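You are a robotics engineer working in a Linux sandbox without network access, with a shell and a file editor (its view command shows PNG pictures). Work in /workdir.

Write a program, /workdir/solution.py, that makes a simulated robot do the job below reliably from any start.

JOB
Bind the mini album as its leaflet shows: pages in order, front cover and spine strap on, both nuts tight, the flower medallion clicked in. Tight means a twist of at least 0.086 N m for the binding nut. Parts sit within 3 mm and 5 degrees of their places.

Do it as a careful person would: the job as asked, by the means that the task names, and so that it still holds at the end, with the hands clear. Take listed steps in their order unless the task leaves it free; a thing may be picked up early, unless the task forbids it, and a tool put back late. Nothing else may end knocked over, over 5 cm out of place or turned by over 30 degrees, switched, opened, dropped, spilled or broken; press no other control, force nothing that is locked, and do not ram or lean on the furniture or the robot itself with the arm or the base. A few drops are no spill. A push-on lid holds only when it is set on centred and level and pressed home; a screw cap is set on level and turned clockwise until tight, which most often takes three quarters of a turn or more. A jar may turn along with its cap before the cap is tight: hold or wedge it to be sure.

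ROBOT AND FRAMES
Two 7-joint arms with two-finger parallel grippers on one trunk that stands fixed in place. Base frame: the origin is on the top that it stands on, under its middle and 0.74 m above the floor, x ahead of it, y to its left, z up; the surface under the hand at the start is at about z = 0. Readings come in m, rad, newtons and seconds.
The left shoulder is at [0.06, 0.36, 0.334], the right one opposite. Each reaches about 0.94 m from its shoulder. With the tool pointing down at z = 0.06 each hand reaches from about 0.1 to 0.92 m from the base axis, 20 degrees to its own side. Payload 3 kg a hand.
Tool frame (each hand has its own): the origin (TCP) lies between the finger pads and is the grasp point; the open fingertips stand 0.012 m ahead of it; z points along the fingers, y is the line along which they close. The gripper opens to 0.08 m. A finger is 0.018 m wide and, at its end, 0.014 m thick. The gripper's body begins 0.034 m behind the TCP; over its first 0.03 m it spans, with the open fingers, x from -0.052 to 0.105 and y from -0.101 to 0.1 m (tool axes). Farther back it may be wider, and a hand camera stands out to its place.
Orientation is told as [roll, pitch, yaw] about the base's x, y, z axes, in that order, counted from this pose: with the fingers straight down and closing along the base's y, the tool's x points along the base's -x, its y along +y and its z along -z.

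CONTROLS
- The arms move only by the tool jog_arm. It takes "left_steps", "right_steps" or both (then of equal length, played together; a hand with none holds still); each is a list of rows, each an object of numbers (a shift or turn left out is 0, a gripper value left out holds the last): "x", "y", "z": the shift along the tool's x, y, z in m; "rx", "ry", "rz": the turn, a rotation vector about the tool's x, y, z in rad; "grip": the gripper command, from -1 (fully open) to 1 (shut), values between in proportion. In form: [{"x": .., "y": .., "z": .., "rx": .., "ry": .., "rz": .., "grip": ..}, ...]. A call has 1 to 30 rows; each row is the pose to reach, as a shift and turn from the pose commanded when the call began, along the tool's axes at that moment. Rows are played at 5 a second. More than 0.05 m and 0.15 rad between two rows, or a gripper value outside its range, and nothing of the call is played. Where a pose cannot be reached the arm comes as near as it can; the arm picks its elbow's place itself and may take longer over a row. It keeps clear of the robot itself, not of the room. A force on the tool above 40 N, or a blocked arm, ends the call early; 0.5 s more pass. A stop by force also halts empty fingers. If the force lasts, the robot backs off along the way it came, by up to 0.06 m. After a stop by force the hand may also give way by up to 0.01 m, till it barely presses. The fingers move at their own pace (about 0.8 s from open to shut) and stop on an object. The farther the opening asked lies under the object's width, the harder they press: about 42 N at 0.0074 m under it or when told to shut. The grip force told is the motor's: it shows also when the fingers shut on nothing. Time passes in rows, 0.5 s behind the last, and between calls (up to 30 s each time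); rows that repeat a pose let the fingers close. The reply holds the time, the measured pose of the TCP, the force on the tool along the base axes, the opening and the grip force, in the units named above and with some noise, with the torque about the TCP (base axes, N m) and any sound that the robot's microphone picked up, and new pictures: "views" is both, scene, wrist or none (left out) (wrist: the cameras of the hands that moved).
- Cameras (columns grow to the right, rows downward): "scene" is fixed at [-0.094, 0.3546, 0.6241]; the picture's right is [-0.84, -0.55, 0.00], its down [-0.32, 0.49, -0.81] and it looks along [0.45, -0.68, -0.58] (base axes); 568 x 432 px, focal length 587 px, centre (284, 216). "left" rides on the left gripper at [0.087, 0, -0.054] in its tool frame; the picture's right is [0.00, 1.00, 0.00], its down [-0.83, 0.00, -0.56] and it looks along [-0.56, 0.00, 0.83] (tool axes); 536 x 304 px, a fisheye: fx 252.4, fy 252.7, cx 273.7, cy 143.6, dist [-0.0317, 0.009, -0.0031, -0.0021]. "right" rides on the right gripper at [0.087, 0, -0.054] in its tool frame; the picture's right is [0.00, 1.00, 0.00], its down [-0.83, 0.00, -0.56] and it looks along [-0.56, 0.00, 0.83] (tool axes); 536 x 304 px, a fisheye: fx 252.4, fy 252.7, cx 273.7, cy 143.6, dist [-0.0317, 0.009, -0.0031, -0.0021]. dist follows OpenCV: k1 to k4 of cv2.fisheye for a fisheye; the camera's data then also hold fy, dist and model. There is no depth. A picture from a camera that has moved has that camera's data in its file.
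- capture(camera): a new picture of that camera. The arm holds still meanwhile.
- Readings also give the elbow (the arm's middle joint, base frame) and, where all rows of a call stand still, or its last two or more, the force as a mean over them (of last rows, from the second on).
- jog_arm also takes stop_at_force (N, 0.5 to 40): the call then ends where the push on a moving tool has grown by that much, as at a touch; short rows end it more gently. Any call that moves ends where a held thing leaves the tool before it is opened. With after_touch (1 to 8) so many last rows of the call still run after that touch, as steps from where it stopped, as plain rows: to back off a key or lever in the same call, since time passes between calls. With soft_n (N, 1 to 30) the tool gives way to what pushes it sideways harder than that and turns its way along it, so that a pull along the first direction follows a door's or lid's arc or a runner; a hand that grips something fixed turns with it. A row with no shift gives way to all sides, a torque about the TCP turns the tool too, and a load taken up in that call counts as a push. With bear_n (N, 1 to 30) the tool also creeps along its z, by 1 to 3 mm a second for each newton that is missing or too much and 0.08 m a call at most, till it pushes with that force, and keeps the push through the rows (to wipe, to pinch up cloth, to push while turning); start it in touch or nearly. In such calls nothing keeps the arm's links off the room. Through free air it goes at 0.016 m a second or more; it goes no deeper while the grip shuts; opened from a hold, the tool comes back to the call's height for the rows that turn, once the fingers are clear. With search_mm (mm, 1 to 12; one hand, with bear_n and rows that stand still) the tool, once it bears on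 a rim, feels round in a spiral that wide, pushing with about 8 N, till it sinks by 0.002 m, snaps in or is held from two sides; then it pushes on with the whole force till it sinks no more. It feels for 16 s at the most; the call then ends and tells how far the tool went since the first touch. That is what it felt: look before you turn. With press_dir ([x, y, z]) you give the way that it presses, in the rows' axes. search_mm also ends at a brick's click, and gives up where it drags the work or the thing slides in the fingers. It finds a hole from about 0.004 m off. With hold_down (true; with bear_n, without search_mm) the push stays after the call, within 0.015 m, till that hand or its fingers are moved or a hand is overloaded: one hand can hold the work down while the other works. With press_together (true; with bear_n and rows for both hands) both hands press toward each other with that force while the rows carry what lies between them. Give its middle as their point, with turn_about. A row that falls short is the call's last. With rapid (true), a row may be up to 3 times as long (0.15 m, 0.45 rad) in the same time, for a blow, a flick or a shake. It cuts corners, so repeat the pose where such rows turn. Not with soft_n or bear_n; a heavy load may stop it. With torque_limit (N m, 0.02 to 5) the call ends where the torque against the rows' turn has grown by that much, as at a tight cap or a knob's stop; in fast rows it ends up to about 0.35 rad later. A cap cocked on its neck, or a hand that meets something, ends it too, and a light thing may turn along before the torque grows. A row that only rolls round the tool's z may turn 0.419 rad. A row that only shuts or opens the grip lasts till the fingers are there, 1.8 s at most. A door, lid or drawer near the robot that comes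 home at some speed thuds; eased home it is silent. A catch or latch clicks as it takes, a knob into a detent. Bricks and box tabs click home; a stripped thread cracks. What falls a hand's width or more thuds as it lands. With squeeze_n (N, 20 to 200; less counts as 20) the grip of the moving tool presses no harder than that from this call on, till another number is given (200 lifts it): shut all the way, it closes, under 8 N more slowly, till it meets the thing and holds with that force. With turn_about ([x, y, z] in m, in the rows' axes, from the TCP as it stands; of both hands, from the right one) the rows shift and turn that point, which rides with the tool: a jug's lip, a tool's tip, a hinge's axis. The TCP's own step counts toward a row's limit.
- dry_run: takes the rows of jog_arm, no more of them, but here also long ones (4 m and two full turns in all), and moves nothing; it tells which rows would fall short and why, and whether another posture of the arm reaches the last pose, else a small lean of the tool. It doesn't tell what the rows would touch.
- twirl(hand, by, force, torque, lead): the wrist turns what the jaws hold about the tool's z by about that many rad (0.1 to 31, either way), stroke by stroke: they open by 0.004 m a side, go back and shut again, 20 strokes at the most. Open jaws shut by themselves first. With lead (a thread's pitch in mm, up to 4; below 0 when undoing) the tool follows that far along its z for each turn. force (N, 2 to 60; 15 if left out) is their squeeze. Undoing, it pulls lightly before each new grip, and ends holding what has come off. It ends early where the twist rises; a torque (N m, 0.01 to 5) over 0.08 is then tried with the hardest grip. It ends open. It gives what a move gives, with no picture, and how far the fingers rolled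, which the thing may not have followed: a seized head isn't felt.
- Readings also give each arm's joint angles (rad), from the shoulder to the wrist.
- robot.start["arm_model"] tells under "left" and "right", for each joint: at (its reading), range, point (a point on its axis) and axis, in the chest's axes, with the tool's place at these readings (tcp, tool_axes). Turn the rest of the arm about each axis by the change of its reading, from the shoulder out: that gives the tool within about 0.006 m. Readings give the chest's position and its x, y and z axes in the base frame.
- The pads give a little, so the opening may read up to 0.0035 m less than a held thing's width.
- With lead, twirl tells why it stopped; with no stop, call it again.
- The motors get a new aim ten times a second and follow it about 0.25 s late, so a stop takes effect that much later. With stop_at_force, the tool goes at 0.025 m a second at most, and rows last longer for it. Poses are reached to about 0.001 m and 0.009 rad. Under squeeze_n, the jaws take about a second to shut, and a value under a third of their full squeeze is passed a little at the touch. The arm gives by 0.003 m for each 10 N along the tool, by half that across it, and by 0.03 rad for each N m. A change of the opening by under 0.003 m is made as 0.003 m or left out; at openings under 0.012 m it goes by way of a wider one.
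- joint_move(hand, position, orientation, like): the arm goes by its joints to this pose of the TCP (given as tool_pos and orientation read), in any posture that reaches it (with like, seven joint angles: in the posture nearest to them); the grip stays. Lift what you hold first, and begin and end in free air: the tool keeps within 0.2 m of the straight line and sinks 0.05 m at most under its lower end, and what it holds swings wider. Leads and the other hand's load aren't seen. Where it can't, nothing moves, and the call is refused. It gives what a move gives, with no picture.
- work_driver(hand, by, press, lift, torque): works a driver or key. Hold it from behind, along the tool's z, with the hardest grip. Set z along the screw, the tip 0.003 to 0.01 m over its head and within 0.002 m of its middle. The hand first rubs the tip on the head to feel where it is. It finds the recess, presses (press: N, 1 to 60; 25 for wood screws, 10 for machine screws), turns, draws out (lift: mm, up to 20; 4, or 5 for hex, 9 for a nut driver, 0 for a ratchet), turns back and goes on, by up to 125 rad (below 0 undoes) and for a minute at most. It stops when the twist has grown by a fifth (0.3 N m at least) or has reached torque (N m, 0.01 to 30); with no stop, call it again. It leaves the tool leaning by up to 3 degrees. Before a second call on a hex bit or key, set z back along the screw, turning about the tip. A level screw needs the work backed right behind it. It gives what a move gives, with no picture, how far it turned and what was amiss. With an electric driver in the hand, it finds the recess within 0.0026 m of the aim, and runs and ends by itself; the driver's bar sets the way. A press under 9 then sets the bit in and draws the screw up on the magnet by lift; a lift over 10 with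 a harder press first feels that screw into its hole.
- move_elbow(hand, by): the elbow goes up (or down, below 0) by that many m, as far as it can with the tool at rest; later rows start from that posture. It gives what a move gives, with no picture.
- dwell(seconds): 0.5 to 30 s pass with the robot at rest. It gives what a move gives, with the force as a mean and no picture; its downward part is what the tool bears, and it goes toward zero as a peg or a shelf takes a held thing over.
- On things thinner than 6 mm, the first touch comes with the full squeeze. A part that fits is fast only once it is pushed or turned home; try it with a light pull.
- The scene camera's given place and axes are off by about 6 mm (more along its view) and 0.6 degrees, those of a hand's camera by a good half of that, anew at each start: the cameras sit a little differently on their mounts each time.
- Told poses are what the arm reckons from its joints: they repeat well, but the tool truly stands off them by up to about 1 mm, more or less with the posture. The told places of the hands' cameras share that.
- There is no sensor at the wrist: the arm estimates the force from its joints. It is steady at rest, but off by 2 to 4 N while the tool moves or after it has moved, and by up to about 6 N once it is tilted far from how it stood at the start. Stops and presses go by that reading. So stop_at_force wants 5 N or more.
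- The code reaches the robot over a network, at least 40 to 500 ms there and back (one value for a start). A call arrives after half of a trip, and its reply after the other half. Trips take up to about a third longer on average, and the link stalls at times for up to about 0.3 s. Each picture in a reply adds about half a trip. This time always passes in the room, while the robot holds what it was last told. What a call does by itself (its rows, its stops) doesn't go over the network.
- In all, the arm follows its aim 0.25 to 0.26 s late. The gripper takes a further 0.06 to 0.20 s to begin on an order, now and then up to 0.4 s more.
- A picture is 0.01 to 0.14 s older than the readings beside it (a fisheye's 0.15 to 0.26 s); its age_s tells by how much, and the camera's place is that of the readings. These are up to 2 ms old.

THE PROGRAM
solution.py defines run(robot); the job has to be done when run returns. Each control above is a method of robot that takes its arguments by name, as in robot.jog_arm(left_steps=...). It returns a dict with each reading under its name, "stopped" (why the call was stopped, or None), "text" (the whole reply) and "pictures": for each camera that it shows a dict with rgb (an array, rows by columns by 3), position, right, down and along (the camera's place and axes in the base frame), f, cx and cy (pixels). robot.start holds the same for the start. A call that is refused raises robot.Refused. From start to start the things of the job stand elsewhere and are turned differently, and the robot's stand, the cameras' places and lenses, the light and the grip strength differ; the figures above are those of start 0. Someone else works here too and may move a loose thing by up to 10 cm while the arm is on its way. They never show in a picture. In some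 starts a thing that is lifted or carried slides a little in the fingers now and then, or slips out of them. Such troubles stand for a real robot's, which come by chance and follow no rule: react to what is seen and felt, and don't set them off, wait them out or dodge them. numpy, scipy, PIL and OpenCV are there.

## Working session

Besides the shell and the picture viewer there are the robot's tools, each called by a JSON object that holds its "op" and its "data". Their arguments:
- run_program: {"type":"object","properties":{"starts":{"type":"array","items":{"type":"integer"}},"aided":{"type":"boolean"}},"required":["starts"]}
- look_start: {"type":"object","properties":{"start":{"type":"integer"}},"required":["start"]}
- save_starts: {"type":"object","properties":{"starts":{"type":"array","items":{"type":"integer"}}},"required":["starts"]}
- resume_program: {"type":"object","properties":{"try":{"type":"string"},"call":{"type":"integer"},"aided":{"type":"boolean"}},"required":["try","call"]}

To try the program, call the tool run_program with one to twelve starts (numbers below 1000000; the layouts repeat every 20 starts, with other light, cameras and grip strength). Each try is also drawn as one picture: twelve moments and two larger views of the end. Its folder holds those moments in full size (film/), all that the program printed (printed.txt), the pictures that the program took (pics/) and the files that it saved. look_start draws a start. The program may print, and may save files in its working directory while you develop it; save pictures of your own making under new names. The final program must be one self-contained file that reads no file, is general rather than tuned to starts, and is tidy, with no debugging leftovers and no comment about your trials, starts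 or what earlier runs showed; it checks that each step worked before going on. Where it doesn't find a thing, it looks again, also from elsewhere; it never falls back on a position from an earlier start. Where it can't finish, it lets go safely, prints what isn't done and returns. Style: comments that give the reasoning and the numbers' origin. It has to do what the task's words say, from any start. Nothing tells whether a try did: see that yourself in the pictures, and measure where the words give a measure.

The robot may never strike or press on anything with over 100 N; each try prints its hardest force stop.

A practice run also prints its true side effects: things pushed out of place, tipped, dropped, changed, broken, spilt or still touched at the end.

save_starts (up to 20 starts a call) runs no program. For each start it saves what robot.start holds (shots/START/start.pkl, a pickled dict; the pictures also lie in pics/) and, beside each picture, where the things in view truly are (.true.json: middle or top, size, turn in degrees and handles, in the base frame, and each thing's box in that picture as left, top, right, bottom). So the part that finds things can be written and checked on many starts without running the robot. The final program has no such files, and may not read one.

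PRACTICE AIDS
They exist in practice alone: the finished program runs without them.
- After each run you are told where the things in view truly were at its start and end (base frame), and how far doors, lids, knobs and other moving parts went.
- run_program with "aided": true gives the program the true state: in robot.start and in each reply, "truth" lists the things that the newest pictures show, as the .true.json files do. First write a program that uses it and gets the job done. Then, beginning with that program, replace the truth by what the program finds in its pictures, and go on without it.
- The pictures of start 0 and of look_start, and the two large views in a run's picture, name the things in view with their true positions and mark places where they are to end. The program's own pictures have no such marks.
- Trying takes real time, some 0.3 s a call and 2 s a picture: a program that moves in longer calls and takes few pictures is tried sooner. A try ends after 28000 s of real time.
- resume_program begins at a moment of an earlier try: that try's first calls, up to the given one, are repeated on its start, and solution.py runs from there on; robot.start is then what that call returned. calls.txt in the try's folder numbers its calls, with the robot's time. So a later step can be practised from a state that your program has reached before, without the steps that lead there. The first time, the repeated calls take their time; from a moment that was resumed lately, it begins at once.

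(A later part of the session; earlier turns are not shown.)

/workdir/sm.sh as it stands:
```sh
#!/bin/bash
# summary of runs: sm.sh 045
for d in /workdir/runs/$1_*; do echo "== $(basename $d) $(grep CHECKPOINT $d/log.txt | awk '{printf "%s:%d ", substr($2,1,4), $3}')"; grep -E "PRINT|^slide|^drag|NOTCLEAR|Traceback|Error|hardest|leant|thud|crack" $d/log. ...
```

{"op": "run_program", "data": {"starts": [301,302,303,305,306,307,310,312,313,315,316,318], "aided": true}}

```text
start 301: the program ran to its end; ended at 1531 s after 906 calls; force stops 0; side effects: none; picture: runs/055_start301/film.png
truly, at the start (base frame, m): album back cover middle [0.266, -0.117, 0.012], turned 78.0 degrees; album page middle [0.438, -0.301, 0.017], turned -88.0 degrees; album page middle [0.429, 0.05, 0.017], turned -88.0 degrees; album page middle [0.436, -0.214, 0.017], turned -88.0 degrees; album page middle [0.431, -0.038, 0.017], turned -88.0 degrees; album front cover middle [0.434, -0.126, 0.018], turned -88.0 degrees; spine strap middle [0.234, 0.051, 0.021], turned -83.0 degrees; binding nut middle [0.178, -0.249, 0.014], turned 83.0 degrees; binding nut middle [0.207, -0.284, 0.014], turned 105.0 degrees; flower medallion middle [0.241, 0.001, 0.02], turned -83.0 degrees; brush glue middle [0.445, 0.17, 0.068], turned -90.0 degrees; album leaflet middle [0.625, -0.049, 0.133], turned -92.0 degrees; navy card back middle [0.452, 0.24, 0.019], turned -90.0 degrees; inked core middle [0.38, 0.17, 0.02], turned -90.0 degrees; charm leaflet middle [0.634, 0.41, 0.133], turned -90.0 degrees; right layer board middle [0.375, 0.205, 0.022], turned -90.0 degrees
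truly, at the end (base frame, m): album back cover middle [0.269, -0.129, 0.012], turned 75.0 degrees; album page middle [0.269, -0.128, 0.004], turned 75.0 degrees; album page middle [0.27, -0.128, 0.007], turned 75.0 degrees; album page middle [0.269, -0.129, 0.009], turned 74.0 degrees; album page middle [0.269, -0.129, 0.012], turned 75.0 degrees; album front cover middle [0.27, -0.13, 0.014], turned 74.0 degrees; spine strap middle [0.263, -0.15, 0.02], turned -106.0 degrees; binding nut middle [0.295, -0.158, 0.023], turned 60.0 degrees; binding nut middle [0.233, -0.141, 0.023], turned 94.0 degrees; flower medallion middle [0.272, -0.122, 0.02], turned -114.0 degrees
The album is bound.

start 302: the program ran to its end; ended at 1499 s after 890 calls; force stops 0; side effects: none; picture: runs/055_start302/film.png
truly, at the start (base frame, m): album back cover middle [0.163, -0.083, 0.012], turned -94.0 degrees; album page middle [0.308, -0.297, 0.017], turned -90.0 degrees; album page middle [0.308, 0.055, 0.017], turned -90.0 degrees; album page middle [0.308, -0.209, 0.017], turned -90.0 degrees; album page middle [0.308, -0.033, 0.017], turned -90.0 degrees; album front cover middle [0.308, -0.121, 0.018], turned -90.0 degrees; spine strap middle [0.163, 0.062, 0.021], turned -69.0 degrees; binding nut middle [0.105, -0.17, 0.014], turned 104.0 degrees; binding nut middle [0.117, -0.218, 0.014], turned 104.0 degrees; flower medallion middle [0.181, 0.016, 0.02], turned -69.0 degrees; album leaflet middle [0.512, -0.001, 0.133], turned -94.0 degrees; brush glue middle [0.345, 0.22, 0.068], turned -90.0 degrees; inked core middle [0.28, 0.22, 0.02], turned -90.0 degrees; page board middle [0.308, -0.121, 0.008], turned -90.0 degrees; navy card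 back middle [0.352, 0.29, 0.019], turned -90.0 degrees; right layer board middle [0.275, 0.255, 0.022], turned -90.0 degrees
truly, at the end (base frame, m): album back cover middle [0.161, -0.086, 0.012], turned -91.0 degrees; album page middle [0.161, -0.086, 0.004], turned -92.0 degrees; album page middle [0.16, -0.086, 0.007], turned -92.0 degrees; album page middle [0.16, -0.086, 0.009], turned -92.0 degrees; album page middle [0.16, -0.086, 0.012], turned -91.0 degrees; album front cover middle [0.16, -0.085, 0.014], turned -91.0 degrees; spine strap middle [0.161, -0.064, 0.02], turned -91.0 degrees; binding nut middle [0.129, -0.064, 0.023], turned 80.0 degrees; binding nut middle [0.193, -0.065, 0.023], turned 100.0 degrees; flower medallion middle [0.16, -0.093, 0.02], turned -139.0 degrees; charm leaflet middle [0.534, 0.46, 0.133], turned -90.0 degrees; brush glue middle [0.345, 0.22, 0.068], turned -90.0 degrees
The album is bound.

start 303: the program ran to its end; ended at 1166 s after 851 calls; force stops 0; side effects: none; picture: runs/055_start303/film.png
truly, at the start (base frame, m): album back cover middle [0.271, -0.089, 0.012], turned -114.0 degrees; album page middle [0.436, -0.304, 0.017], turned -90.0 degrees; album page middle [0.434, 0.048, 0.017], turned -90.0 degrees; album page middle [0.436, -0.216, 0.017], turned -90.0 degrees; album page middle [0.435, -0.04, 0.017], turned -90.0 degrees; album front cover middle [0.435, -0.128, 0.018], turned -90.0 degrees; spine strap middle [0.303, 0.081, 0.021], turned -97.0 degrees; binding nut middle [0.273, -0.221, 0.014], turned 94.0 degrees; binding nut middle [0.284, -0.286, 0.014], turned -11.0 degrees; flower medallion middle [0.297, 0.031, 0.02], turned -97.0 degrees; album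 leaflet middle [0.604, -0.168, 0.133], turned -92.0 degrees; brush glue middle [0.445, 0.17, 0.068], turned -90.0 degrees; navy card back middle [0.452, 0.24, 0.019], turned -90.0 degrees; charm leaflet middle [0.634, 0.41, 0.133], turned -90.0 degrees; page board middle [0.435, -0.128, 0.008], turned -90.0 degrees; inked core middle [0.38, 0.17, 0.02], turned -90.0 degrees
truly, at the end (base frame, m): album back cover middle [0.273, -0.092, 0.012], turned -118.0 degrees; album page middle [0.273, -0.092, 0.004], turned -118.0 degrees; album page middle [0.274, -0.091, 0.007], turned -118.0 degrees; album page middle [0.274, -0.091, 0.009], turned -118.0 degrees; album page middle [0.274, -0.092, 0.012], turned -118.0 degrees; album front cover middle [0.274, -0.091, 0.014], turned -118.0 degrees; spine strap middle [0.284, -0.073, 0.02], turned -118.0 degrees; binding nut middle [0.312, -0.088, 0.023], turned 83.0 degrees; binding nut middle [0.255, -0.058, 0.023], turned -31.0 degrees; flower medallion middle [0.27, -0.098, 0.02], turned 175.0 degrees
The album is bound.

start 305: the program ran to its end; ended at 1442 s after 917 calls; force stops 0; side effects: none; picture: runs/055_start305/film.png
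truly, at the start (base frame, m): album back cover middle [0.189, -0.06, 0.012], turned -102.0 degrees; album page middle [0.329, -0.326, 0.017], turned -88.0 degrees; album page middle [0.314, 0.026, 0.017], turned -88.0 degrees; album page middle [0.325, -0.238, 0.017], turned -88.0 degrees; album page middle [0.318, -0.062, 0.017], turned -88.0 degrees; album front cover middle [0.321, -0.15, 0.018], turned -88.0 degrees; spine strap middle [0.134, 0.087, 0.021], turned -93.0 degrees; binding nut middle [0.108, -0.16, 0.014], turned 84.0 degrees; binding nut middle [0.097, -0.195, 0.014], turned -125.0 degrees; flower medallion middle [0.132, 0.037, 0.02], turned -93.0 degrees; album leaflet middle [0.511, -0.019, 0.133], turned -93.0 degrees; brush glue middle [0.345, 0.22, 0.068], turned -90.0 degrees; inked core middle [0.28, 0.22, 0.02], turned -90.0 degrees; navy card back middle [0.352, 0.29, 0.019], turned -90.0 degrees; page board middle [0.321, -0.15, 0.008], turned -88.0 degrees; right layer board middle [0.275, 0.255, 0.022], turned -90.0 degrees
truly, at the end (base frame, m): album back cover middle [0.184, -0.057, 0.012], turned -102.0 degrees; album page middle [0.183, -0.057, 0.004], turned -102.0 degrees; album page middle [0.184, -0.056, 0.007], turned -102.0 degrees; album page middle [0.184, -0.056, 0.009], turned -103.0 degrees; album page middle [0.184, -0.056, 0.012], turned -103.0 degrees; album front cover middle [0.184, -0.056, 0.014], turned -103.0 degrees; spine strap middle [0.188, -0.035, 0.02], turned -102.0 degrees; binding nut middle [0.157, -0.029, 0.023], turned 28.0 degrees; binding nut middle [0.219, -0.043, 0.023], turned -146.0 degrees; flower medallion middle [0.182, -0.064, 0.02], turned 179.0 degrees; charm leaflet middle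 [0.534, 0.46, 0.133], turned -90.0 degrees; brush glue middle [0.345, 0.22, 0.068], turned -90.0 degrees
The album is bound.

start 306: the program ran to its end; ended at 1362 s after 923 calls; force stops 0; side effects: none; picture: runs/055_start306/film.png
truly, at the start (base frame, m): album back cover middle [0.201, -0.082, 0.012], turned -61.0 degrees; album page middle [0.387, -0.287, 0.017], turned -88.0 degrees; album page middle [0.376, 0.065, 0.017], turned -88.0 degrees; album page middle [0.384, -0.199, 0.017], turned -88.0 degrees; album page middle [0.379, -0.023, 0.017], turned -88.0 degrees; album front cover middle [0.381, -0.111, 0.018], turned -88.0 degrees; spine strap middle [0.222, 0.081, 0.021], turned -100.0 degrees; binding nut middle [0.21, -0.233, 0.014], turned 66.0 degrees; binding nut middle [0.19, -0.278, 0.014], turned 66.0 degrees; flower medallion middle [0.213, 0.032, 0.02], turned -100.0 degrees; album leaflet middle [0.57, -0.042, 0.133], turned -87.0 degrees; brush glue middle [0.395, 0.22, 0.068], turned -90.0 degrees; navy card back middle [0.402, 0.29, 0.019], turned -90.0 degrees; inked core middle [0.33, 0.22, 0.02], turned -90.0 degrees; right layer board middle [0.325, 0.255, 0.022], turned -90.0 degrees; page board middle [0.381, -0.111, 0.008], turned -88.0 degrees
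truly, at the end (base frame, m): album back cover middle [0.199, -0.083, 0.012], turned -64.0 degrees; album page middle [0.199, -0.083, 0.004], turned -65.0 degrees; album page middle [0.199, -0.083, 0.007], turned -65.0 degrees; album page middle [0.199, -0.083, 0.009], turned -65.0 degrees; album page middle [0.199, -0.083, 0.012], turned -65.0 degrees; album front cover middle [0.199, -0.083, 0.014], turned -65.0 degrees; spine strap middle [0.189, -0.064, 0.02], turned -65.0 degrees; binding nut middle [0.161, -0.078, 0.023], turned 61.0 degrees; binding nut middle [0.219, -0.05, 0.023], turned 67.0 degrees; flower medallion middle [0.202, -0.09, 0.02], turned -119.0 degrees; brush glue middle [0.395, 0.22, 0.068], turned -90.0 degrees
The album is bound.

start 307: the program ran to its end; ended at 1290 s after 911 calls; force stops 0; side effects: none; picture: runs/055_start307/film.png
truly, at the start (base frame, m): album back cover middle [0.232, -0.121, 0.012], turned -92.0 degrees; album page middle [0.363, -0.314, 0.017], turned -92.0 degrees; album page middle [0.377, 0.038, 0.017], turned -92.0 degrees; album page middle [0.367, -0.226, 0.017], turned -92.0 degrees; album page middle [0.374, -0.05, 0.017], turned -92.0 degrees; album front cover middle [0.37, -0.138, 0.018], turned -92.0 degrees; spine strap middle [0.214, 0.071, 0.021], turned -126.0 degrees; binding nut middle [0.199, -0.264, 0.014], turned -168.0 degrees; binding nut middle [0.238, -0.295, 0.014], turned 120.0 degrees; flower medallion middle [0.185, 0.03, 0.02], turned -126.0 degrees; album leaflet middle [0.555, -0.053, 0.133], turned -93.0 degrees; brush glue middle [0.395, 0.22, 0.068], turned -90.0 degrees; nut board middle [0.226, -0.273, 0.004], turned -60.0 degrees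; page board middle [0.37, -0.138, 0.008], turned -92.0 degrees; navy card back middle [0.402, 0.29, 0.019], turned -90.0 degrees; inked core middle [0.33, 0.22, 0.02], turned -90.0 degrees
truly, at the end (base frame, m): album back cover middle [0.228, -0.121, 0.012], turned -91.0 degrees; album page middle [0.229, -0.121, 0.004], turned -90.0 degrees; album page middle [0.229, -0.121, 0.007], turned -90.0 degrees; album page middle [0.229, -0.121, 0.009], turned -90.0 degrees; album page middle [0.229, -0.12, 0.012], turned -91.0 degrees; album front cover middle [0.229, -0.12, 0.014], turned -91.0 degrees; spine strap middle [0.229, -0.1, 0.02], turned -91.0 degrees; binding nut middle [0.197, -0.099, 0.023], turned 180.0 degrees; binding nut middle [0.261, -0.1, 0.023], turned 119.0 degrees; flower medallion middle [0.228, -0.128, 0.02], turned 174.0 degrees; brush glue middle [0.395, 0.22, 0.068], turned -90.0 degrees
The album is bound.

start 310: the program ran to its end; ended at 1371 s after 832 calls; force stops 0; side effects: none; picture: runs/055_start310/film.png
truly, at the start (base frame, m): album back cover middle [0.259, -0.169, 0.012], turned -88.0 degrees; album page middle [0.409, -0.333, 0.017], turned -90.0 degrees; album page middle [0.409, 0.019, 0.017], turned -90.0 degrees; album page middle [0.409, -0.245, 0.017], turned -90.0 degrees; album page middle [0.409, -0.069, 0.017], turned -90.0 degrees; album front cover middle [0.409, -0.157, 0.018], turned -90.0 degrees; spine strap middle [0.263, -0.023, 0.021], turned -69.0 degrees; binding nut middle [0.214, -0.291, 0.014], turned 121.0 degrees; binding nut middle [0.24, -0.334, 0.014], turned 121.0 degrees; flower medallion middle [0.281, -0.07, 0.02], turned -69.0 degrees; brush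 glue middle [0.445, 0.12, 0.068], turned -90.0 degrees; album leaflet middle [0.609, -0.24, 0.133], turned -87.0 degrees; page board middle [0.409, -0.157, 0.008], turned -90.0 degrees; inked core middle [0.38, 0.12, 0.02], turned -90.0 degrees; navy card back middle [0.452, 0.19, 0.019], turned -90.0 degrees; right layer board middle [0.375, 0.155, 0.022], turned -90.0 degrees
truly, at the end (base frame, m): album back cover middle [0.257, -0.169, 0.012], turned -85.0 degrees; album page middle [0.257, -0.168, 0.004], turned -85.0 degrees; album page middle [0.257, -0.168, 0.007], turned -85.0 degrees; album page middle [0.257, -0.168, 0.009], turned -85.0 degrees; album page middle [0.257, -0.168, 0.012], turned -85.0 degrees; album front cover middle [0.257, -0.169, 0.014], turned -85.0 degrees; spine strap middle [0.256, -0.148, 0.02], turned -85.0 degrees; binding nut middle [0.287, -0.145, 0.023], turned 118.0 degrees; binding nut middle [0.224, -0.151, 0.023], turned 112.0 degrees; flower medallion middle [0.257, -0.177, 0.02], turned -155.0 degrees
The album is bound.

start 312: the program ran to its end; ended at 1266 s after 873 calls; force stops 0; side effects: none; picture: runs/055_start312/film.png
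truly, at the start (base frame, m): album back cover middle [0.128, -0.079, 0.012], turned 162.0 degrees; album page middle [0.323, -0.248, 0.017], turned -91.0 degrees; album page middle [0.331, 0.104, 0.017], turned -91.0 degrees; album page middle [0.325, -0.16, 0.017], turned -91.0 degrees; album page middle [0.329, 0.016, 0.017], turned -91.0 degrees; album front cover middle [0.327, -0.072, 0.018], turned -91.0 degrees; spine strap middle [0.188, 0.117, 0.021], turned -110.0 degrees; binding nut middle [0.18, -0.228, 0.014], turned 16.0 degrees; binding nut middle [0.197, -0.262, 0.014], turned 87.0 degrees; flower medallion middle [0.171, 0.07, 0.02], turned -110.0 degrees; album leaflet middle [0.501, -0.03, 0.133], turned -89.0 degrees; brush glue middle [0.345, 0.22, 0.068], turned -90.0 degrees; page board middle [0.327, -0.072, 0.008], turned -91.0 degrees; nut board middle [0.198, -0.237, 0.004], turned -93.0 degrees; charm leaflet middle [0.534, 0.46, 0.133], turned -90.0 degrees; navy card back middle [0.352, 0.29, 0.019], turned -90.0 degrees
truly, at the end (base frame, m): album back cover middle [0.126, -0.073, 0.012], turned 165.0 degrees; album page middle [0.126, -0.073, 0.004], turned 166.0 degrees; album page middle [0.126, -0.073, 0.007], turned 166.0 degrees; album page middle [0.126, -0.073, 0.009], turned 166.0 degrees; album page middle [0.126, -0.073, 0.012], turned 166.0 degrees; album front cover middle [0.126, -0.073, 0.014], turned 165.0 degrees; spine strap middle [0.147, -0.078, 0.02], turned -15.0 degrees; binding nut middle [0.155, -0.047, 0.023], turned 30.0 degrees; binding nut middle [0.139, -0.109, 0.023], turned 81.0 degrees; flower medallion middle [0.119, -0.071, 0.02], turned -50.0 degrees; charm leaflet middle [0.534, 0.46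, 0.133], turned -90.0 degrees; brush glue middle [0.345, 0.22, 0.068], turned -90.0 degrees
The album is bound.

start 313: the program ran to its end; ended at 1561 s after 956 calls; force stops 0; side effects: none; picture: runs/055_start313/film.png
truly, at the start (base frame, m): album back cover middle [0.179, -0.071, 0.012], turned 108.0 degrees; album page middle [0.382, -0.241, 0.017], turned -88.0 degrees; album page middle [0.372, 0.111, 0.017], turned -88.0 degrees; album page middle [0.379, -0.153, 0.017], turned -88.0 degrees; album page middle [0.374, 0.023, 0.017], turned -88.0 degrees; album front cover middle [0.377, -0.065, 0.018], turned -88.0 degrees; spine strap middle [0.203, 0.09, 0.021], turned -116.0 degrees; binding nut middle [0.143, -0.167, 0.014], turned 67.0 degrees; binding nut middle [0.11, -0.225, 0.014], turned 55.0 degrees; flower medallion middle [0.181, 0.046, 0.02], turned -116.0 degrees; album leaflet middle [0.569, -0.03, 0.133], turned -88.0 degrees; brush glue middle [0.395, 0.22, 0.068], turned -90.0 degrees; page board middle [0.377, -0.065, 0.008], turned -88.0 degrees; navy card back middle [0.402, 0.29, 0.019], turned -90.0 degrees; inked core middle [0.33, 0.22, 0.02], turned -90.0 degrees; charm leaflet middle [0.584, 0.46, 0.133], turned -90.0 degrees
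truly, at the end (base frame, m): album back cover middle [0.185, -0.051, 0.012], turned 90.0 degrees; album page middle [0.185, -0.051, 0.004], turned 89.0 degrees; album page middle [0.185, -0.051, 0.007], turned 89.0 degrees; album page middle [0.185, -0.051, 0.009], turned 89.0 degrees; album page middle [0.186, -0.051, 0.012], turned 89.0 degrees; album front cover middle [0.186, -0.051, 0.014], turned 89.0 degrees; spine strap middle [0.186, -0.072, 0.02], turned -90.0 degrees; binding nut middle [0.217, -0.072, 0.023], turned 39.0 degrees; binding nut middle [0.153, -0.072, 0.023], turned 34.0 degrees; flower medallion middle [0.186, -0.043, 0.02], turned 168.0 degrees; brush glue middle [0.395, 0.22, 0.068], turned -90.0 degrees
The album is bound.

start 315: the program ran to its end; ended at 1513 s after 1090 calls; force stops 0; side effects: none; picture: runs/055_start315/film.png
truly, at the start (base frame, m): album back cover middle [0.292, -0.173, 0.012], turned -95.0 degrees; album page middle [0.436, -0.34, 0.017], turned -90.0 degrees; album page middle [0.438, 0.012, 0.017], turned -90.0 degrees; album page middle [0.436, -0.252, 0.017], turned -90.0 degrees; album page middle [0.437, -0.076, 0.017], turned -90.0 degrees; album front cover middle [0.437, -0.164, 0.018], turned -90.0 degrees; spine strap middle [0.153, -0.031, 0.021], turned -86.0 degrees; binding nut middle [0.197, -0.255, 0.014], turned 109.0 degrees; binding nut middle [0.204, -0.305, 0.014], turned 39.0 degrees; flower medallion middle [0.166, -0.071, 0.018], turned 80.0 degrees; album leaflet middle [0.613, -0.113, 0.133], turned -86.0 degrees; brush glue middle [0.445, 0.17, 0.068], turned -90.0 degrees; page board middle [0.437, -0.164, 0.008], turned -90.0 degrees;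 inked core middle [0.38, 0.17, 0.02], turned -90.0 degrees; navy card back middle [0.452, 0.24, 0.019], turned -90.0 degrees; right layer board middle [0.375, 0.205, 0.022], turned -90.0 degrees
truly, at the end (base frame, m): album back cover middle [0.291, -0.18, 0.012], turned -94.0 degrees; album page middle [0.291, -0.179, 0.004], turned -94.0 degrees; album page middle [0.291, -0.179, 0.007], turned -94.0 degrees; album page middle [0.291, -0.18, 0.009], turned -94.0 degrees; album page middle [0.291, -0.18, 0.012], turned -94.0 degrees; album front cover middle [0.291, -0.18, 0.014], turned -94.0 degrees; spine strap middle [0.293, -0.159, 0.02], turned -94.0 degrees; binding nut middle [0.261, -0.157, 0.023], turned 97.0 degrees; binding nut middle [0.324, -0.161, 0.023], turned 29.0 degrees; flower medallion middle [0.291, -0.188, 0.02], turned 31.0 degrees
The album is bound.

start 316: the program ran to its end; ended at 1348 s after 994 calls; force stops 0; side effects: none; picture: runs/055_start316/film.png
truly, at the start (base frame, m): album back cover middle [0.278, -0.112, 0.012], turned -99.0 degrees; album page middle [0.444, -0.34, 0.017], turned -86.0 degrees; album page middle [0.418, 0.011, 0.017], turned -86.0 degrees; album page middle [0.438, -0.252, 0.017], turned -86.0 degrees; album page middle [0.425, -0.076, 0.017], turned -86.0 degrees; album front cover middle [0.431, -0.164, 0.018], turned -86.0 degrees; spine strap middle [0.247, 0.048, 0.021], turned -86.0 degrees; binding nut middle [0.3, -0.232, 0.014], turned 66.0 degrees; binding nut middle [0.28, -0.277, 0.014], turned 66.0 degrees; flower medallion middle [0.243, -0.015, 0.017], turned -27.0 degrees; brush glue middle [0.445, 0.17, 0.068], turned -90.0 degrees; album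 leaflet middle [0.63, -0.045, 0.133], turned -91.0 degrees; inked core middle [0.38, 0.17, 0.02], turned -90.0 degrees; navy card back middle [0.452, 0.24, 0.019], turned -90.0 degrees; right layer board middle [0.375, 0.205, 0.022], turned -90.0 degrees; page board middle [0.431, -0.164, 0.008], turned -86.0 degrees
truly, at the end (base frame, m): album back cover middle [0.268, -0.116, 0.012], turned -109.0 degrees; album page middle [0.269, -0.116, 0.004], turned -109.0 degrees; album page middle [0.269, -0.116, 0.007], turned -109.0 degrees; album page middle [0.269, -0.116, 0.009], turned -109.0 degrees; album page middle [0.269, -0.116, 0.012], turned -109.0 degrees; album front cover middle [0.268, -0.115, 0.014], turned -109.0 degrees; spine strap middle [0.275, -0.095, 0.02], turned -109.0 degrees; binding nut middle [0.305, -0.106, 0.023], turned 47.0 degrees; binding nut middle [0.245, -0.085, 0.023], turned 67.0 degrees; flower medallion middle [0.266, -0.123, 0.02], turned -28.0 degrees
The album is bound.

start 318: the program ran to its end; ended at 1188 s after 848 calls; force stops 0; side effects: none; picture: runs/055_start318/film.png
truly, at the start (base frame, m): album back cover middle [0.231, -0.115, 0.012], turned -82.0 degrees; album page middle [0.357, -0.249, 0.017], turned -91.0 degrees; album page middle [0.366, 0.103, 0.017], turned -91.0 degrees; album page middle [0.359, -0.161, 0.017], turned -91.0 degrees; album page middle [0.363, 0.015, 0.017], turned -91.0 degrees; album front cover middle [0.361, -0.073, 0.018], turned -91.0 degrees; spine strap middle [0.182, 0.072, 0.021], turned -73.0 degrees; binding nut middle [0.203, -0.205, 0.014], turned 97.0 degrees; binding nut middle [0.21, -0.254, 0.014], turned 97.0 degrees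; flower medallion middle [0.197, 0.025, 0.02], turned -73.0 degrees; album leaflet middle [0.546, -0.056, 0.133], turned -90.0 degrees; brush glue middle [0.395, 0.22, 0.068], turned -90.0 degrees; navy card back middle [0.402, 0.29, 0.019], turned -90.0 degrees; inked core middle [0.33, 0.22, 0.02], turned -90.0 degrees; page board middle [0.361, -0.073, 0.008], turned -91.0 degrees; right layer board middle [0.325, 0.255, 0.022], turned -90.0 degrees
truly, at the end (base frame, m): album back cover middle [0.231, -0.118, 0.012], turned -77.0 degrees; album page middle [0.231, -0.118, 0.004], turned -77.0 degrees; album page middle [0.231, -0.118, 0.007], turned -77.0 degrees; album page middle [0.231, -0.118, 0.009], turned -77.0 degrees; album page middle [0.231, -0.118, 0.012], turned -77.0 degrees; album front cover middle [0.231, -0.118, 0.014], turned -77.0 degrees; spine strap middle [0.226, -0.097, 0.02], turned 103.0 degrees; binding nut middle [0.195, -0.105, 0.023], turned 91.0 degrees; binding nut middle [0.257, -0.091, 0.023], turned 91.0 degrees; flower medallion middle [0.233, -0.126, 0.02], turned -120.0 degrees; brush glue middle [0.395, 0.22, 0.068], turned -90.0 degrees
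The album is bound.
```

```bash
cd /workdir && cp -r s s_old9 && ./sm.sh 055 170 8; cat runs/055_start301/printed.txt
```

```text
== 055_start301 surv:136 red:217 gree:288 yell:357 purp:441 fron:512 stra:728 nut1:1087 nut2:1451 meda:1525 
PRINT A step did not work out: the spine strap sticks on the posts
== 055_start302 surv:138 red:206 gree:266 yell:331 purp:394 fron:453 stra:537 nut1:998 nut2:1420 meda:1493 
slide [162.2, -85.6, -84.9]
slide [161.4, -87.3, -43.7]
== 055_start303 surv:119 red:175 gree:224 yell:272 purp:328 fron:377 stra:438 nut1:795 nut2:1100 meda:1162 
PRINT A step did not work out: the fingers have no room round the binding nut
slide [271.6, -89.6, -416.4]
== 055_start305 surv:131 red:196 gree:261 yell:317 purp:371 fron:428 stra:567 nut1:944 nut2:1352 meda:1436 
PRINT A step did not work out: the spine strap lies beside its place
PRINT A step did not work out: the fingers have no room round the fallen spine strap
slide [188.0, -57.9, -197.8]
== 055_start306 surv:122 red:180 gree:240 yell:291 purp:350 fron:400 stra:474 nut1:845 nut2:1294 meda:1356 
slide [200.3, -81.4, 482.7]
== 055_start307 surv:121 red:178 gree:236 yell:288 purp:336 fron:386 stra:459 nut1:819 nut2:1226 meda:1285 
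slide [232.9, -120.9, -30.2]
slide [232.2, -121.0, -20.5]
== 055_start310 surv:135 red:202 gree:260 yell:322 purp:380 fron:438 stra:510 nut1:925 nut2:1292 meda:1365 
slide [260.2, -169.9, 60.3]
== 055_start312 surv:120 red:179 gree:232 yell:286 purp:358 fron:413 stra:480 nut1:800 nut2:1159 meda:1262 
PRINT A step did not work out: the binding nut has slipped out of the fingers
PRINT A step did not work out: the left hand stopped on its way (stopped in row 16 (left hand): the arm was blocked (arm near the robot's body); the commanded pose is now
== 055_start313 surv:133 red:207 gree:273 yell:343 purp:413 fron:480 stra:570 nut1:927 nut2:1411 meda:1555 
slide [180.3, -74.1, -2844.5]
PRINT A step did not work out: the hand met something on its way down
PRINT A step did not work out: the hand met something on its way down
== 055_start315 surv:123 red:182 gree:234 yell:293 purp:362 fron:411 stra:479 nut1:831 nut2:1165 meda:1507 
slide [292.9, -175.6, -94.2]
  NOTCLEAR left [330.8, -108.0, 73.8, -99.9, 0.0, 0.0] [197.2, -255.1, 66.4, -1570.8, -250.0, 0.0]
PRINT A step did not work out: the hand met something on its way down
PRINT A step did not work out: the medallion does not find its hole
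PRINT A step did not work out: the fingers have no room round the flower medallion
PRINT A step did not work out: the fingers have no room round the flower medallion
== 055_start316 surv:121 red:179 gree:228 yell:296 purp:344 fron:394 stra:471 nut1:817 nut2:1128 meda:1343 
PRINT A step did not work out: the spine strap lies beside its place
PRINT A step did not work out: the album is not where it was
PRINT A step did not work out: the medallion does not find its hole
== 055_start318 surv:121 red:188 gree:240 yell:300 purp:360 fron:407 stra:490 nut1:816 nut2:1125 meda:1183 
The album is bound.
```

```bash
cd /workdir && cat F.sh; echo; echo 301; sed -n '/CHECKPOINT front/,/CHECKPOINT strap/p' runs/055_start301/log.txt | grep -v "^sight\|^triang" | cut -c1-210 | head -50
```

```text
#!/bin/bash
# F.sh run checkpoint : compact log from a checkpoint on
awk -v c="CHECKPOINT $2" 'index($0,c){f=1} f' /workdir/runs/$1/log.txt | grep -v "see_swing\|^triang\|SWING right \[400\|SWING left \[400\|^put_in" | sed -E 's/binding nut/nut/; s/spine strap/strap/; s/flower medallion/medal/; s/\(.T., /T/; s/the force on the tool changed by as mu[^[]*//; s/ open / o/; s/Mz [^ ]* //; s/A step did not work out//; s/\.0\b//g; s/, /,/g; s/ hand\)//; s/ F \[[^]]*\] g.*//' | cut -c1-${3:-160}

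301
CHECKPOINT front 512.2
put_in None
  v049 t517 left [235.1, 50.5, 71.0, 117.0, 3.0, 2.0] q3 -0.54 open 0.0222 F [0.5, -2.3, 0.7] Mz -0.01 g 0.0
  ELBOW left q3 -0.538
  v050 t522 left [229.2, 100.4, 70.8, 119.0, 3.0, 2.0] q3 -0.64 open 0.0222 F [0.4, -1.8, 0.5] Mz 0.06 g 0.1
close_in spine strap ('left', [0.0, 0.0], [234.9, 50.8, 17.4, 119.1, 0.0, -0.0], ('T', [234.0, 51.0, 21.0], 122, 0, [16.0, 25.0]))
  ELBOW left q3 -0.641
shut [234.9, 51.2, 31.6, 119.0, 3.0, 2.0] 0.007 22.0 [0.5, -2.5, 0.2]
  v051 t537 left [234.9, 51.2, 31.6, 119.0, 3.0, 2.0] q3 -0.26 open 0.007 F [0.5, -2.4, 0.1] Mz 0.07 g 21.6
see_load spine strap held [-0.3, 0.2, -14.0, 0.0, -3.0, -2.0] at [234.5, 51.4, 17.6, 119.0, 0.0, -0.0] share 1.00 ('T', [234.0, 51.0, 21.0], 122, 0, [16.0, 25.0])
  ELBOW left q3 -0.525
  v052 t545 left [317.2, -132.8, 65.1, -221.0, -2.0, -4.0] q3 -0.40 open 0.007 F [-0.8, 0.3, -1.2] Mz -0.03 g 22.1
see_album False [268.4, -121.7, 2921.6] share 0.47 ('T', [267.0, -122.0, 12.0], 2915, 0, [0.0, 24.0])
  v053 t550 left [307.2, -38.1, 64.8, -221.0, -2.0, -4.0] q3 -0.44 open 0.007 F [1.0, -2.4, -0.8] Mz 0.01 g 21.2
see_album True [267.8, -121.8, 2923.0] share 0.78 ('T', [267.0, -122.0, 12.0], 2915, 0, [0.0, 24.0])
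see_load spine strap held [-0.3, 0.2, -13.9, 0.0, -3.0, -2.0] at [306.9, -37.9, 50.9, -221.0, -5.0, -6.0] share 0.83 ('T', [307.0, -38.0, 54.0], -227, 0, [49.0, 58.0])
  v054 t555 left [263.1, -142.1, 55.3, -222.0, 0.0, 0.0] q3 -0.38 open 0.007 F [-0.1, -1.7, 0.1] Mz 0.16 g 22.4
see_load spine strap held [-0.3, 0.2, -13.6, 0.0, -3.0, -2.0] at [262.8, -141.8, 41.7, -222.0, -3.0, -2.0] share 0.94 ('T', [263.0, -142.0, 44.0], -227, 0, [40.0, 49.0])
  v055 t563 left [264.1, -142.5, 34.3, -223.0, 7.0, 1.0] q3 -0.36 open 0.007 F [0.4, -0.7, 0.5] Mz 0.02 g 21.8
see_load spine strap held [-0.3, 0.2, -13.6, 0.1, -61.7, -2.0] at [263.7, -142.2, 20.7, -222.9, -54.7, -1.0] share 0.94 ('T', [263.0, -142.0, 21.0], -227, 0, [17.0, 26.0])
  JOG False row 6 (left hand): the force on the tool changed by as much [264.3, -143.0, 29.4, -222.5, 6.0, -2.0] [263.8, -143.3, 32.7, -223.0, 7.0, 1.0] [0.9, -1.2, 0.6] []
  v056 t573 left [263.8, -143.3, 32.7, -223.0, 7.0, 1.0] q3 -0.35 open 0.007 F [0.7, -1.2, 0.5] Mz 0.03 g 22.1
see_load spine strap held [-0.3, 0.2, -13.6, 0.2, -81.8, -2.0] at [263.4, -143.0, 19.1, -222.9, -74.8, -1.0] share 0.78 ('T', [263.0, -143.0, 20.0], -227, 0, [15.0, 24.0])
  JOG False row 6 (left hand): the force on the tool changed by as much [263.8, -143.3, 29.3, -223.0, 7.0, 1.0] [263.9, -143.7, 32.7, -223.0, 7.0, 1.0] [0.2, 0.3, 0.2] []
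  v057 t582 left [263.9, -143.8, 32.6, -223.0, 7.0, 1.0] q3 -0.35 open 0.007 F [0.1, -0.3, -0.3] Mz -0.09 g 22.3
see_load spine strap held [-0.3, 0.2, -13.6, 0.1, -47.6, -2.0] at [263.5, -143.5, 19.0, -223.0, -40.6, -1.0] share 0.78 ('T', [263.0, -144.0, 20.0], -227, 0, [15.0, 24.0])
  JOG False row 5 (left hand): the force on the tool changed by as much [263.9, -143.7, 29.4, -223.0, 7.0, 1.0] [264.0, -144.2, 32.6, -221.0, 7.0, 2.0] [-0.5, -0.4, 1.5] []
  v058 t592 left [264.0, -144.2, 32.6, -223.0, 7.0, 2.0] q3 -0.34 open 0.007 F [-0.4, -0.4, 1.2] Mz -0.04 g 21.8
see_load spine strap held [-0.3, 0.2, -13.6, 0.0, -11.9, -2.0] at [263.6, -143.9, 19.0, -223.0, -4.9, -0.0] share 1.00 ('T', [263.0, -144.0, 20.0], -227, 0, [15.0, 24.0])
  JOG False row 6 (left hand): the force on the tool changed by as much [264.0, -144.2, 29.4, -221.0, 7.0, 2.0] [264.5, -143.8, 32.5, -223.0, 7.0, 2.0] [-0.2, -2.6, 0.7] []
  v059 t602 left [264.5, -143.8, 32.5, -223.0, 7.0, 2.0] q3 -0.34 open 0.007 F [0.0, -2.8, 0.5] Mz 0.12 g 21.8
see_load spine strap held [-0.3, 0.2, -13.6, 0.1, -46.1, -2.0] at [264.1, -143.5, 18.9, -223.0, -39.1, -0.0] share 0.72 ('T', [264.0, -144.0, 20.0], -227, 0, [15.0, 24.0])
PRINT A step did not work out: the spine strap sticks on the posts
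  JOG False row 13 (left hand): the force on the tool changed by as muc [235.8, 50.7, 32.0, 119.0, 46.1, 2.0] [235.4, 50.7, 36.4, 120.0, 47.0, 0.0] [-0.6, -1.1, -0.2] []
  v060 t620 left [287.6, -121.5, 65.4, 4.0, -4.0, 0.0] q3 -0.44 open 0.0218 F [-0.1, -0.5, -0.2] Mz 0.05 g 0.1
see_album True [266.9, -123.7, 2922.0] share 0.84 ('T', [269.0, -123.0, 12.0], 2915, 0, [0.0, 24.0])
  v061 t626 left [234.3, 51.0, 71.3, 120.0, 0.0, 2.0] q3 -0.56 open 0.0218 F [1.6, -2.5, -0.9] Mz -0.05 g 0.1
  ELBOW left q3 -0.557
  v062 t631 left [228.4, 100.0, 71.7, 120.0, 0.0, 2.0] q3 -0.67 open 0.0218 F [0.4, -3.1, -0.4] Mz 0.06 g 0.0
close_in spine strap ('left', [0.0, 0.0], [235.0, 50.6, 20.0, 115.3, -0.0, -0.0], ('T', [234.0, 50.0, 24.0], 122, 0, [19.0, 28.0]))
  ELBOW left q3 -0.672
shut [235.2, 50.1, 33.5, 113.0, 0.0, 4.0] 0.0074 24.9 [-0.1, -1.4, -0.6]
  v063 t646 left [235.2, 50.1, 33.5, 113.0, 0.0, 4.0] q3 -0.28 open 0.0074 F [-0.3, -1.3, -0.6] Mz 0.15 g 24.4
see_load spine strap held [0.2, 0.3, -13.5, -0.0, -0.0, -4.0] at [235.4, 50.4, 20.0, 113.0, -0.0, -0.0] share 1.00 ('T', [235.0, 50.0, 23.0], 122, 0, [19.0, 28.0])
  ELBOW left q3 -0.545
  v064 t655 left [316.1, -134.7, 65.1, -220.0, 0.0, 3.0] q3 -0.41 open 0.0074 F [0.2, 0.9, -1.2] Mz -0.04 g 25.3
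see_album False [266.9, -123.7, 2922.0] share 0.28 ('T', [269.0, -123.0, 12.0], 2915, 0, [0.0, 24.0])
  v065 t659 left [306.2, -40.2, 65.4, -220.0, 0.0, 3.0] q3 -0.45 open 0.0074 F [0.8, -3.0, -1.5] Mz 0.0 g 24.8
see_album True [267.0, -122.7, 2915.4] share 0.88 ('T', [269.0, -123.0, 12.0], 2915, 0, [0.0, 24.0])
see_load spine strap held [0.2, 0.3, -13.4, -0.0, -0.0, -4.0] at [306.5, -40.0, 52.0, -220.0, -0.0, -1.0] share 1.00 ('T', [306.0, -40.0, 55.0], -227, 0, [51.0, 60.0])
```

```bash
cd /workdir && for s in 305 316; do echo $s; sed -n '/CHECKPOINT front/,/CHECKPOINT strap/p' runs/055_start$s/log.txt | sed -n '/^shut/,$p' | grep -v "^triang" | cut -c1-200 | head -42; done
```

```text
305
shut [134.2, 88.2, 32.7, -51.0, -2.0, -2.0] 0.0068 27.4 [0.7, -0.5, 0.0]
  v050 t458 right [134.2, 88.2, 32.7, -51.0, -2.0, -2.0] q3 0.03 open 0.0068 F [0.7, -0.6, 0.1] Mz 0.05 g 27.8
see_load spine strap held [0.1, 0.5, -14.6, 0.0, 2.0, 2.0] at [134.3, 88.7, 18.1, -51.0, -0.0, 0.0] share 1.00 ('T', [134.0, 88.0, 21.0], -52, 0, [16.0, 25.0])
  v051 t465 right [236.2, -66.9, 64.9, -196.0, 0.0, -2.0] q3 -0.04 open 0.0068 F [1.0, 0.7, 0.1] Mz -0.05 g 27.3
see_album False [187.7, -57.4, -194.5] share 0.47 ('T', [188.0, -57.0, 12.0], -192, 0, [0.0, 24.0])
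  v052 t469 right [224.2, 26.7, 64.6, -196.0, 0.0, -2.0] q3 -0.01 open 0.0068 F [1.0, -0.7, -0.8] Mz 0.01 g 27.7
see_album True [188.1, -57.2, -196.0] share 0.84 ('T', [188.0, -57.0, 12.0], -192, 0, [0.0, 24.0])
see_load spine strap held [0.1, 0.5, -14.5, 0.0, 2.0, 2.0] at [224.4, 27.2, 50.1, -196.0, 2.0, 0.0] share 1.00 ('T', [224.0, 27.0, 53.0], -192, 0, [48.0, 57.0])
  v053 t475 right [192.0, -36.8, 56.4, -196.0, 0.0, -2.0] q3 -0.00 open 0.0068 F [0.2, -0.9, -1.4] Mz -0.09 g 27.3
see_load spine strap held [0.1, 0.5, -14.5, 0.0, 2.0, 2.0] at [192.2, -36.3, 41.9, -196.0, 2.0, 0.0] share 1.00 ('T', [192.0, -37.0, 44.0], -192, 0, [40.0, 49.0])
  v054 t482 right [192.5, -37.2, 35.4, -195.0, 0.0, -2.0] q3 0.00 open 0.0068 F [0.1, -0.5, 1.1] Mz 0.1 g 27.4
see_load spine strap held [0.1, 0.5, -14.5, 0.0, 18.2, 2.0] at [192.7, -36.7, 20.9, -195.0, 18.2, 0.0] share 1.00 ('T', [193.0, -37.0, 23.0], -192, 0, [19.0, 28.0])
  JOG False row 6 (right hand): the force on the tool changed by as muc [192.2, -37.1, 30.3, -194.8, -1.0, 3.0] [192.0, -37.4, 31.7, -195.0, 0.0, -2.0] [1.6, 0.5, 0.8] []
  v055 t491 right [192.0, -37.4, 31.7, -195.0, 0.0, -2.0] q3 0.00 open 0.0068 F [1.7, 0.6, 0.6] Mz 0.02 g 27.5
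see_load spine strap held [0.1, 0.5, -14.5, 0.0, 5.2, 2.0] at [192.2, -36.9, 17.2, -195.0, 5.2, 0.0] share 0.89 ('T', [192.0, -37.0, 20.0], -192, 0, [15.0, 24.0])
  SWING right [400.0, -359.9, 500.0, 0.0, 0.0, 0.0] q3 -0.003
  SWING left [192.2, -36.9, 170.0, -195.0, 0.0, 0.0] q3 -0.003
  v056 t508 left [192.2, -37.3, 70.9, -198.0, -2.0, 3.0] q3 0.01 open 0.0213 F [-1.2, 0.3, 1.2] Mz 0.1 g 0.1
sight spine strap [184.2, -36.3, 27.7, -172.1, 109.3, -0.0]
  v057 t514 left [201.6, 12.2, 71.2, -198.0, -2.0, 3.0] q3 -0.00 open 0.0213 F [-3.3, -3.2, 0.4] Mz 0.08 g 0.0
sight spine strap [176.6, -28.4, 30.3, -179.3, -35.6, 0.0]
close_in spine strap ('left', [0.0, 0.0], [188.5, -36.9, 20.2, -170.6, 0.0, 0.0], ('T', [192.0, -37.0, 20.0], -192, 0, [16.0, 25.0]))
PRINT A step did not work out: the spine strap lies beside its place
  v058 t520 left [208.2, -57.5, 65.1, -2.0, 4.0, -2.0] q3 -0.05 open 0.0213 F [-1.6, -0.1, 0.8] Mz 0.12 g 0.2
see_album True [188.1, -57.8, -198.7] share 0.69 ('T', [188.0, -58.0, 12.0], -192, 0, [0.0, 24.0])
  v059 t524 left [188.5, -37.2, 73.9, -167.0, -2.0, -2.0] q3 -0.03 open 0.0213 F [-3.7, -2.1, 0.2] Mz -0.07 g 0.0
sight spine strap [180.5, -36.3, 31.9, -204.0, 141.6, 0.0]
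  v060 t530 left [196.8, 12.3, 74.0, -167.0, -2.0, -2.0] q3 -0.04 open 0.0213 F [-2.6, -2.0, 0.2] Mz -0.06 g 0.0
sight spine strap [180.5, -29.9, 29.5, -221.5, 47.8, -0.0]
close_in spine strap False
  v061 t536 left [188.6, -37.0, 67.9, -167.0, -2.0, -2.0] q3 -0.02 open 0.0251 F [-2.6, -0.9, 0.0] Mz 0.21 g 0.1
sight fallen spine strap [188.5, -36.9, 20.2, -181.6, 0.0, 0.0]
  v062 t540 left [197.0, 11.7, 67.9, -167.0, -2.0, -2.0] q3 -0.02 open 0.0251 F [-1.7, -1.5, -0.4] Mz 0.13 g 0.1
sight fallen spine strap [189.5, -34.9, 20.2, -181.6, 0.0, 0.0]
close_in fallen spine strap ('left', [0.0, 0.0], [192.6, -37.5, 15.8, -181.6, 0.0, 0.0], ('T', [192.0, -37.0, 20.0], -192, 0, [16.0, 25.0]))
  JOG False row 4 (left hand): the force on the tool changed by as much [192.5, -37.0, 22.5, -183.4, 3.0, -1.0] [191.9, -37.4, 28.0, -181.0, -1.0, -1.0] [-1.2, -2.4, 0.9] []
PRINT A step did not work out: the fingers have no room round the fallen spine strap
  v063 t555 left [208.6, -57.5, 64.8, -5.0, 0.0, 2.0] q3 -0.04 open 0.0251 F [-2.0, -0.4, 1.7] Mz -0.06 g 0.1
see_album True [187.9, -57.5, -198.2] share 0.81 ('T', [188.0, -57.0, 12.0], -192, 0, [0.0, 24.0])
  v064 t559 left [192.9, -36.9, 69.5, -183.0, 3.0, 4.0] q3 0.00 open 0.022 F [-2.8, -1.3, -0.8] Mz 0.09 g 0.2
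sight spine strap [194.0, -36.1, 13.7, -261.8, -22.4, 0.0]
  v065 t563 left [202.1, 11.3, 69.5, -183.0, 3.0, 4.0] q3 -0.01 open 0.022 F [-2.2, -2.5, -0.6] Mz 0.03 g 0.1
316
shut [246.8, 47.4, 31.5, 59.0, 0.0, 0.0] 0.007 26.1 [0.3, -1.8, 2.9]
  v051 t413 left [246.8, 47.4, 31.5, 59.0, 0.0, 0.0] q3 0.01 open 0.007 F [0.4, -1.9, 2.9] Mz 0.07 g 26.1
see_load spine strap held [0.3, 0.1, -14.1, -0.0, -0.0, 0.0] at [247.1, 47.5, 17.4, 59.0, -0.0, 0.0] share 1.00 ('T', [247.0, 48.0, 21.0], 52, 0, [16.0, 25.0])
  v052 t420 left [326.2, -124.7, 65.2, -154.0, 5.0, -9.0] q3 0.05 open 0.007 F [0.0, -0.1, 2.3] Mz -0.08 g 26.3
see_album False [277.2, -117.8, -152.1] share 0.47 ('T', [277.0, -117.0, 12.0], -157, 0, [0.0, 24.0])
  v053 t423 left [310.6, -31.6, 64.2, -154.0, 5.0, -9.0] q3 0.05 open 0.0068 F [0.5, 0.1, 0.9] Mz -0.21 g 27.0
see_album True [276.6, -118.0, -154.0] share 0.94 ('T', [277.0, -117.0, 12.0], -157, 0, [0.0, 24.0])
see_load spine strap held [0.3, 0.1, -15.0, 0.0, -0.0, 0.0] at [310.8, -31.7, 49.2, -154.0, 5.0, -9.0] share 0.89 ('T', [311.0, -31.0, 53.0], -157, 1, [48.0, 58.0])
  v054 t427 left [279.7, -96.6, 57.0, -154.0, 5.0, -9.0] q3 0.07 open 0.0068 F [0.5, -0.8, 1.8] Mz -0.09 g 26.1
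see_load spine strap held [0.3, 0.1, -14.5, 0.0, -0.0, 0.0] at [279.9, -96.7, 42.5, -154.0, 5.0, -9.0] share 0.89 ('T', [280.0, -96.0, 46.0], -157, 1, [41.0, 51.0])
  v055 t434 left [279.8, -97.4, 35.6, -153.0, 9.0, 0.0] q3 0.06 open 0.0068 F [1.6, -0.9, 1.4] Mz -0.05 g 26.5
see_load spine strap held [0.3, 0.1, -14.5, 0.0, -5.3, 0.0] at [280.0, -97.4, 21.1, -153.0, 3.7, 0.0] share 0.83 ('T', [280.0, -97.0, 25.0], -157, 1, [20.0, 29.0])
  v056 t442 left [279.7, -97.1, 31.2, -153.0, 7.0, 0.0] q3 0.05 open 0.0068 F [1.0, -1.7, 1.5] Mz -0.07 g 26.1
see_load spine strap held [0.3, 0.1, -14.5, 0.0, 0.5, -0.0] at [279.9, -97.1, 16.7, -153.0, 7.5, 0.0] share 0.78 ('T', [280.0, -97.0, 20.0], -157, 0, [15.0, 25.0])
  v057 t450 left [279.6, -96.0, 71.1, -154.0, 5.0, -9.0] q3 0.07 open 0.022 F [1.5, 0.2, -0.7] Mz -0.09 g 0.0
sight spine strap [283.7, -99.8, 9.9, -100.3, -58.8, -0.0]
  v058 t454 left [287.5, -46.6, 71.2, -154.0, 5.0, -9.0] q3 0.07 open 0.022 F [0.0, -0.5, 0.9] Mz -0.13 g 0.1
sight spine strap [279.8, -97.9, 14.9, -153.8, -20.8, -0.0]
close_in spine strap ('left', [0.0, 0.0], [280.7, -98.8, 14.0, -115.7, -0.0, 0.0], ('T', [280.0, -97.0, 20.0], -157, 0, [16.0, 25.0]))
PRINT A step did not work out: the spine strap lies beside its place
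  v059 t461 left [296.7, -117.3, 65.4, -3.0, 5.0, -9.0] q3 0.04 open 0.022 F [0.0, -0.6, 1.6] Mz -0.04 g 0.1
see_album True [277.0, -117.2, -149.9] share 0.81 ('T', [277.0, -117.0, 12.0], -157, 0, [0.0, 24.0])
  v060 t464 left [280.4, -97.6, 68.1, -115.0, 4.0, -10.0] q3 0.07 open 0.022 F [0.1, -0.9, 1.2] Mz 0.13 g 0.1
sight spine strap [282.7, -96.1, 11.6, -198.2, -81.1, -0.0]
  v061 t468 left [286.5, -47.9, 67.5, -115.0, 4.0, -10.0] q3 0.07 open 0.022 F [-0.9, -2.7, 0.6] Mz -0.08 g 0.1
sight spine strap [279.0, -96.8, 16.1, -141.4, -11.8, 0.0]
close_in spine strap ('left', [0.0, 0.0], [279.0, -96.8, 16.1, -141.4, -11.8, 0.0], ('T', [280.0, -97.0, 20.0], -157, 0, [16.0, 25.0]))
CHECKPOINT strap 471.7
```

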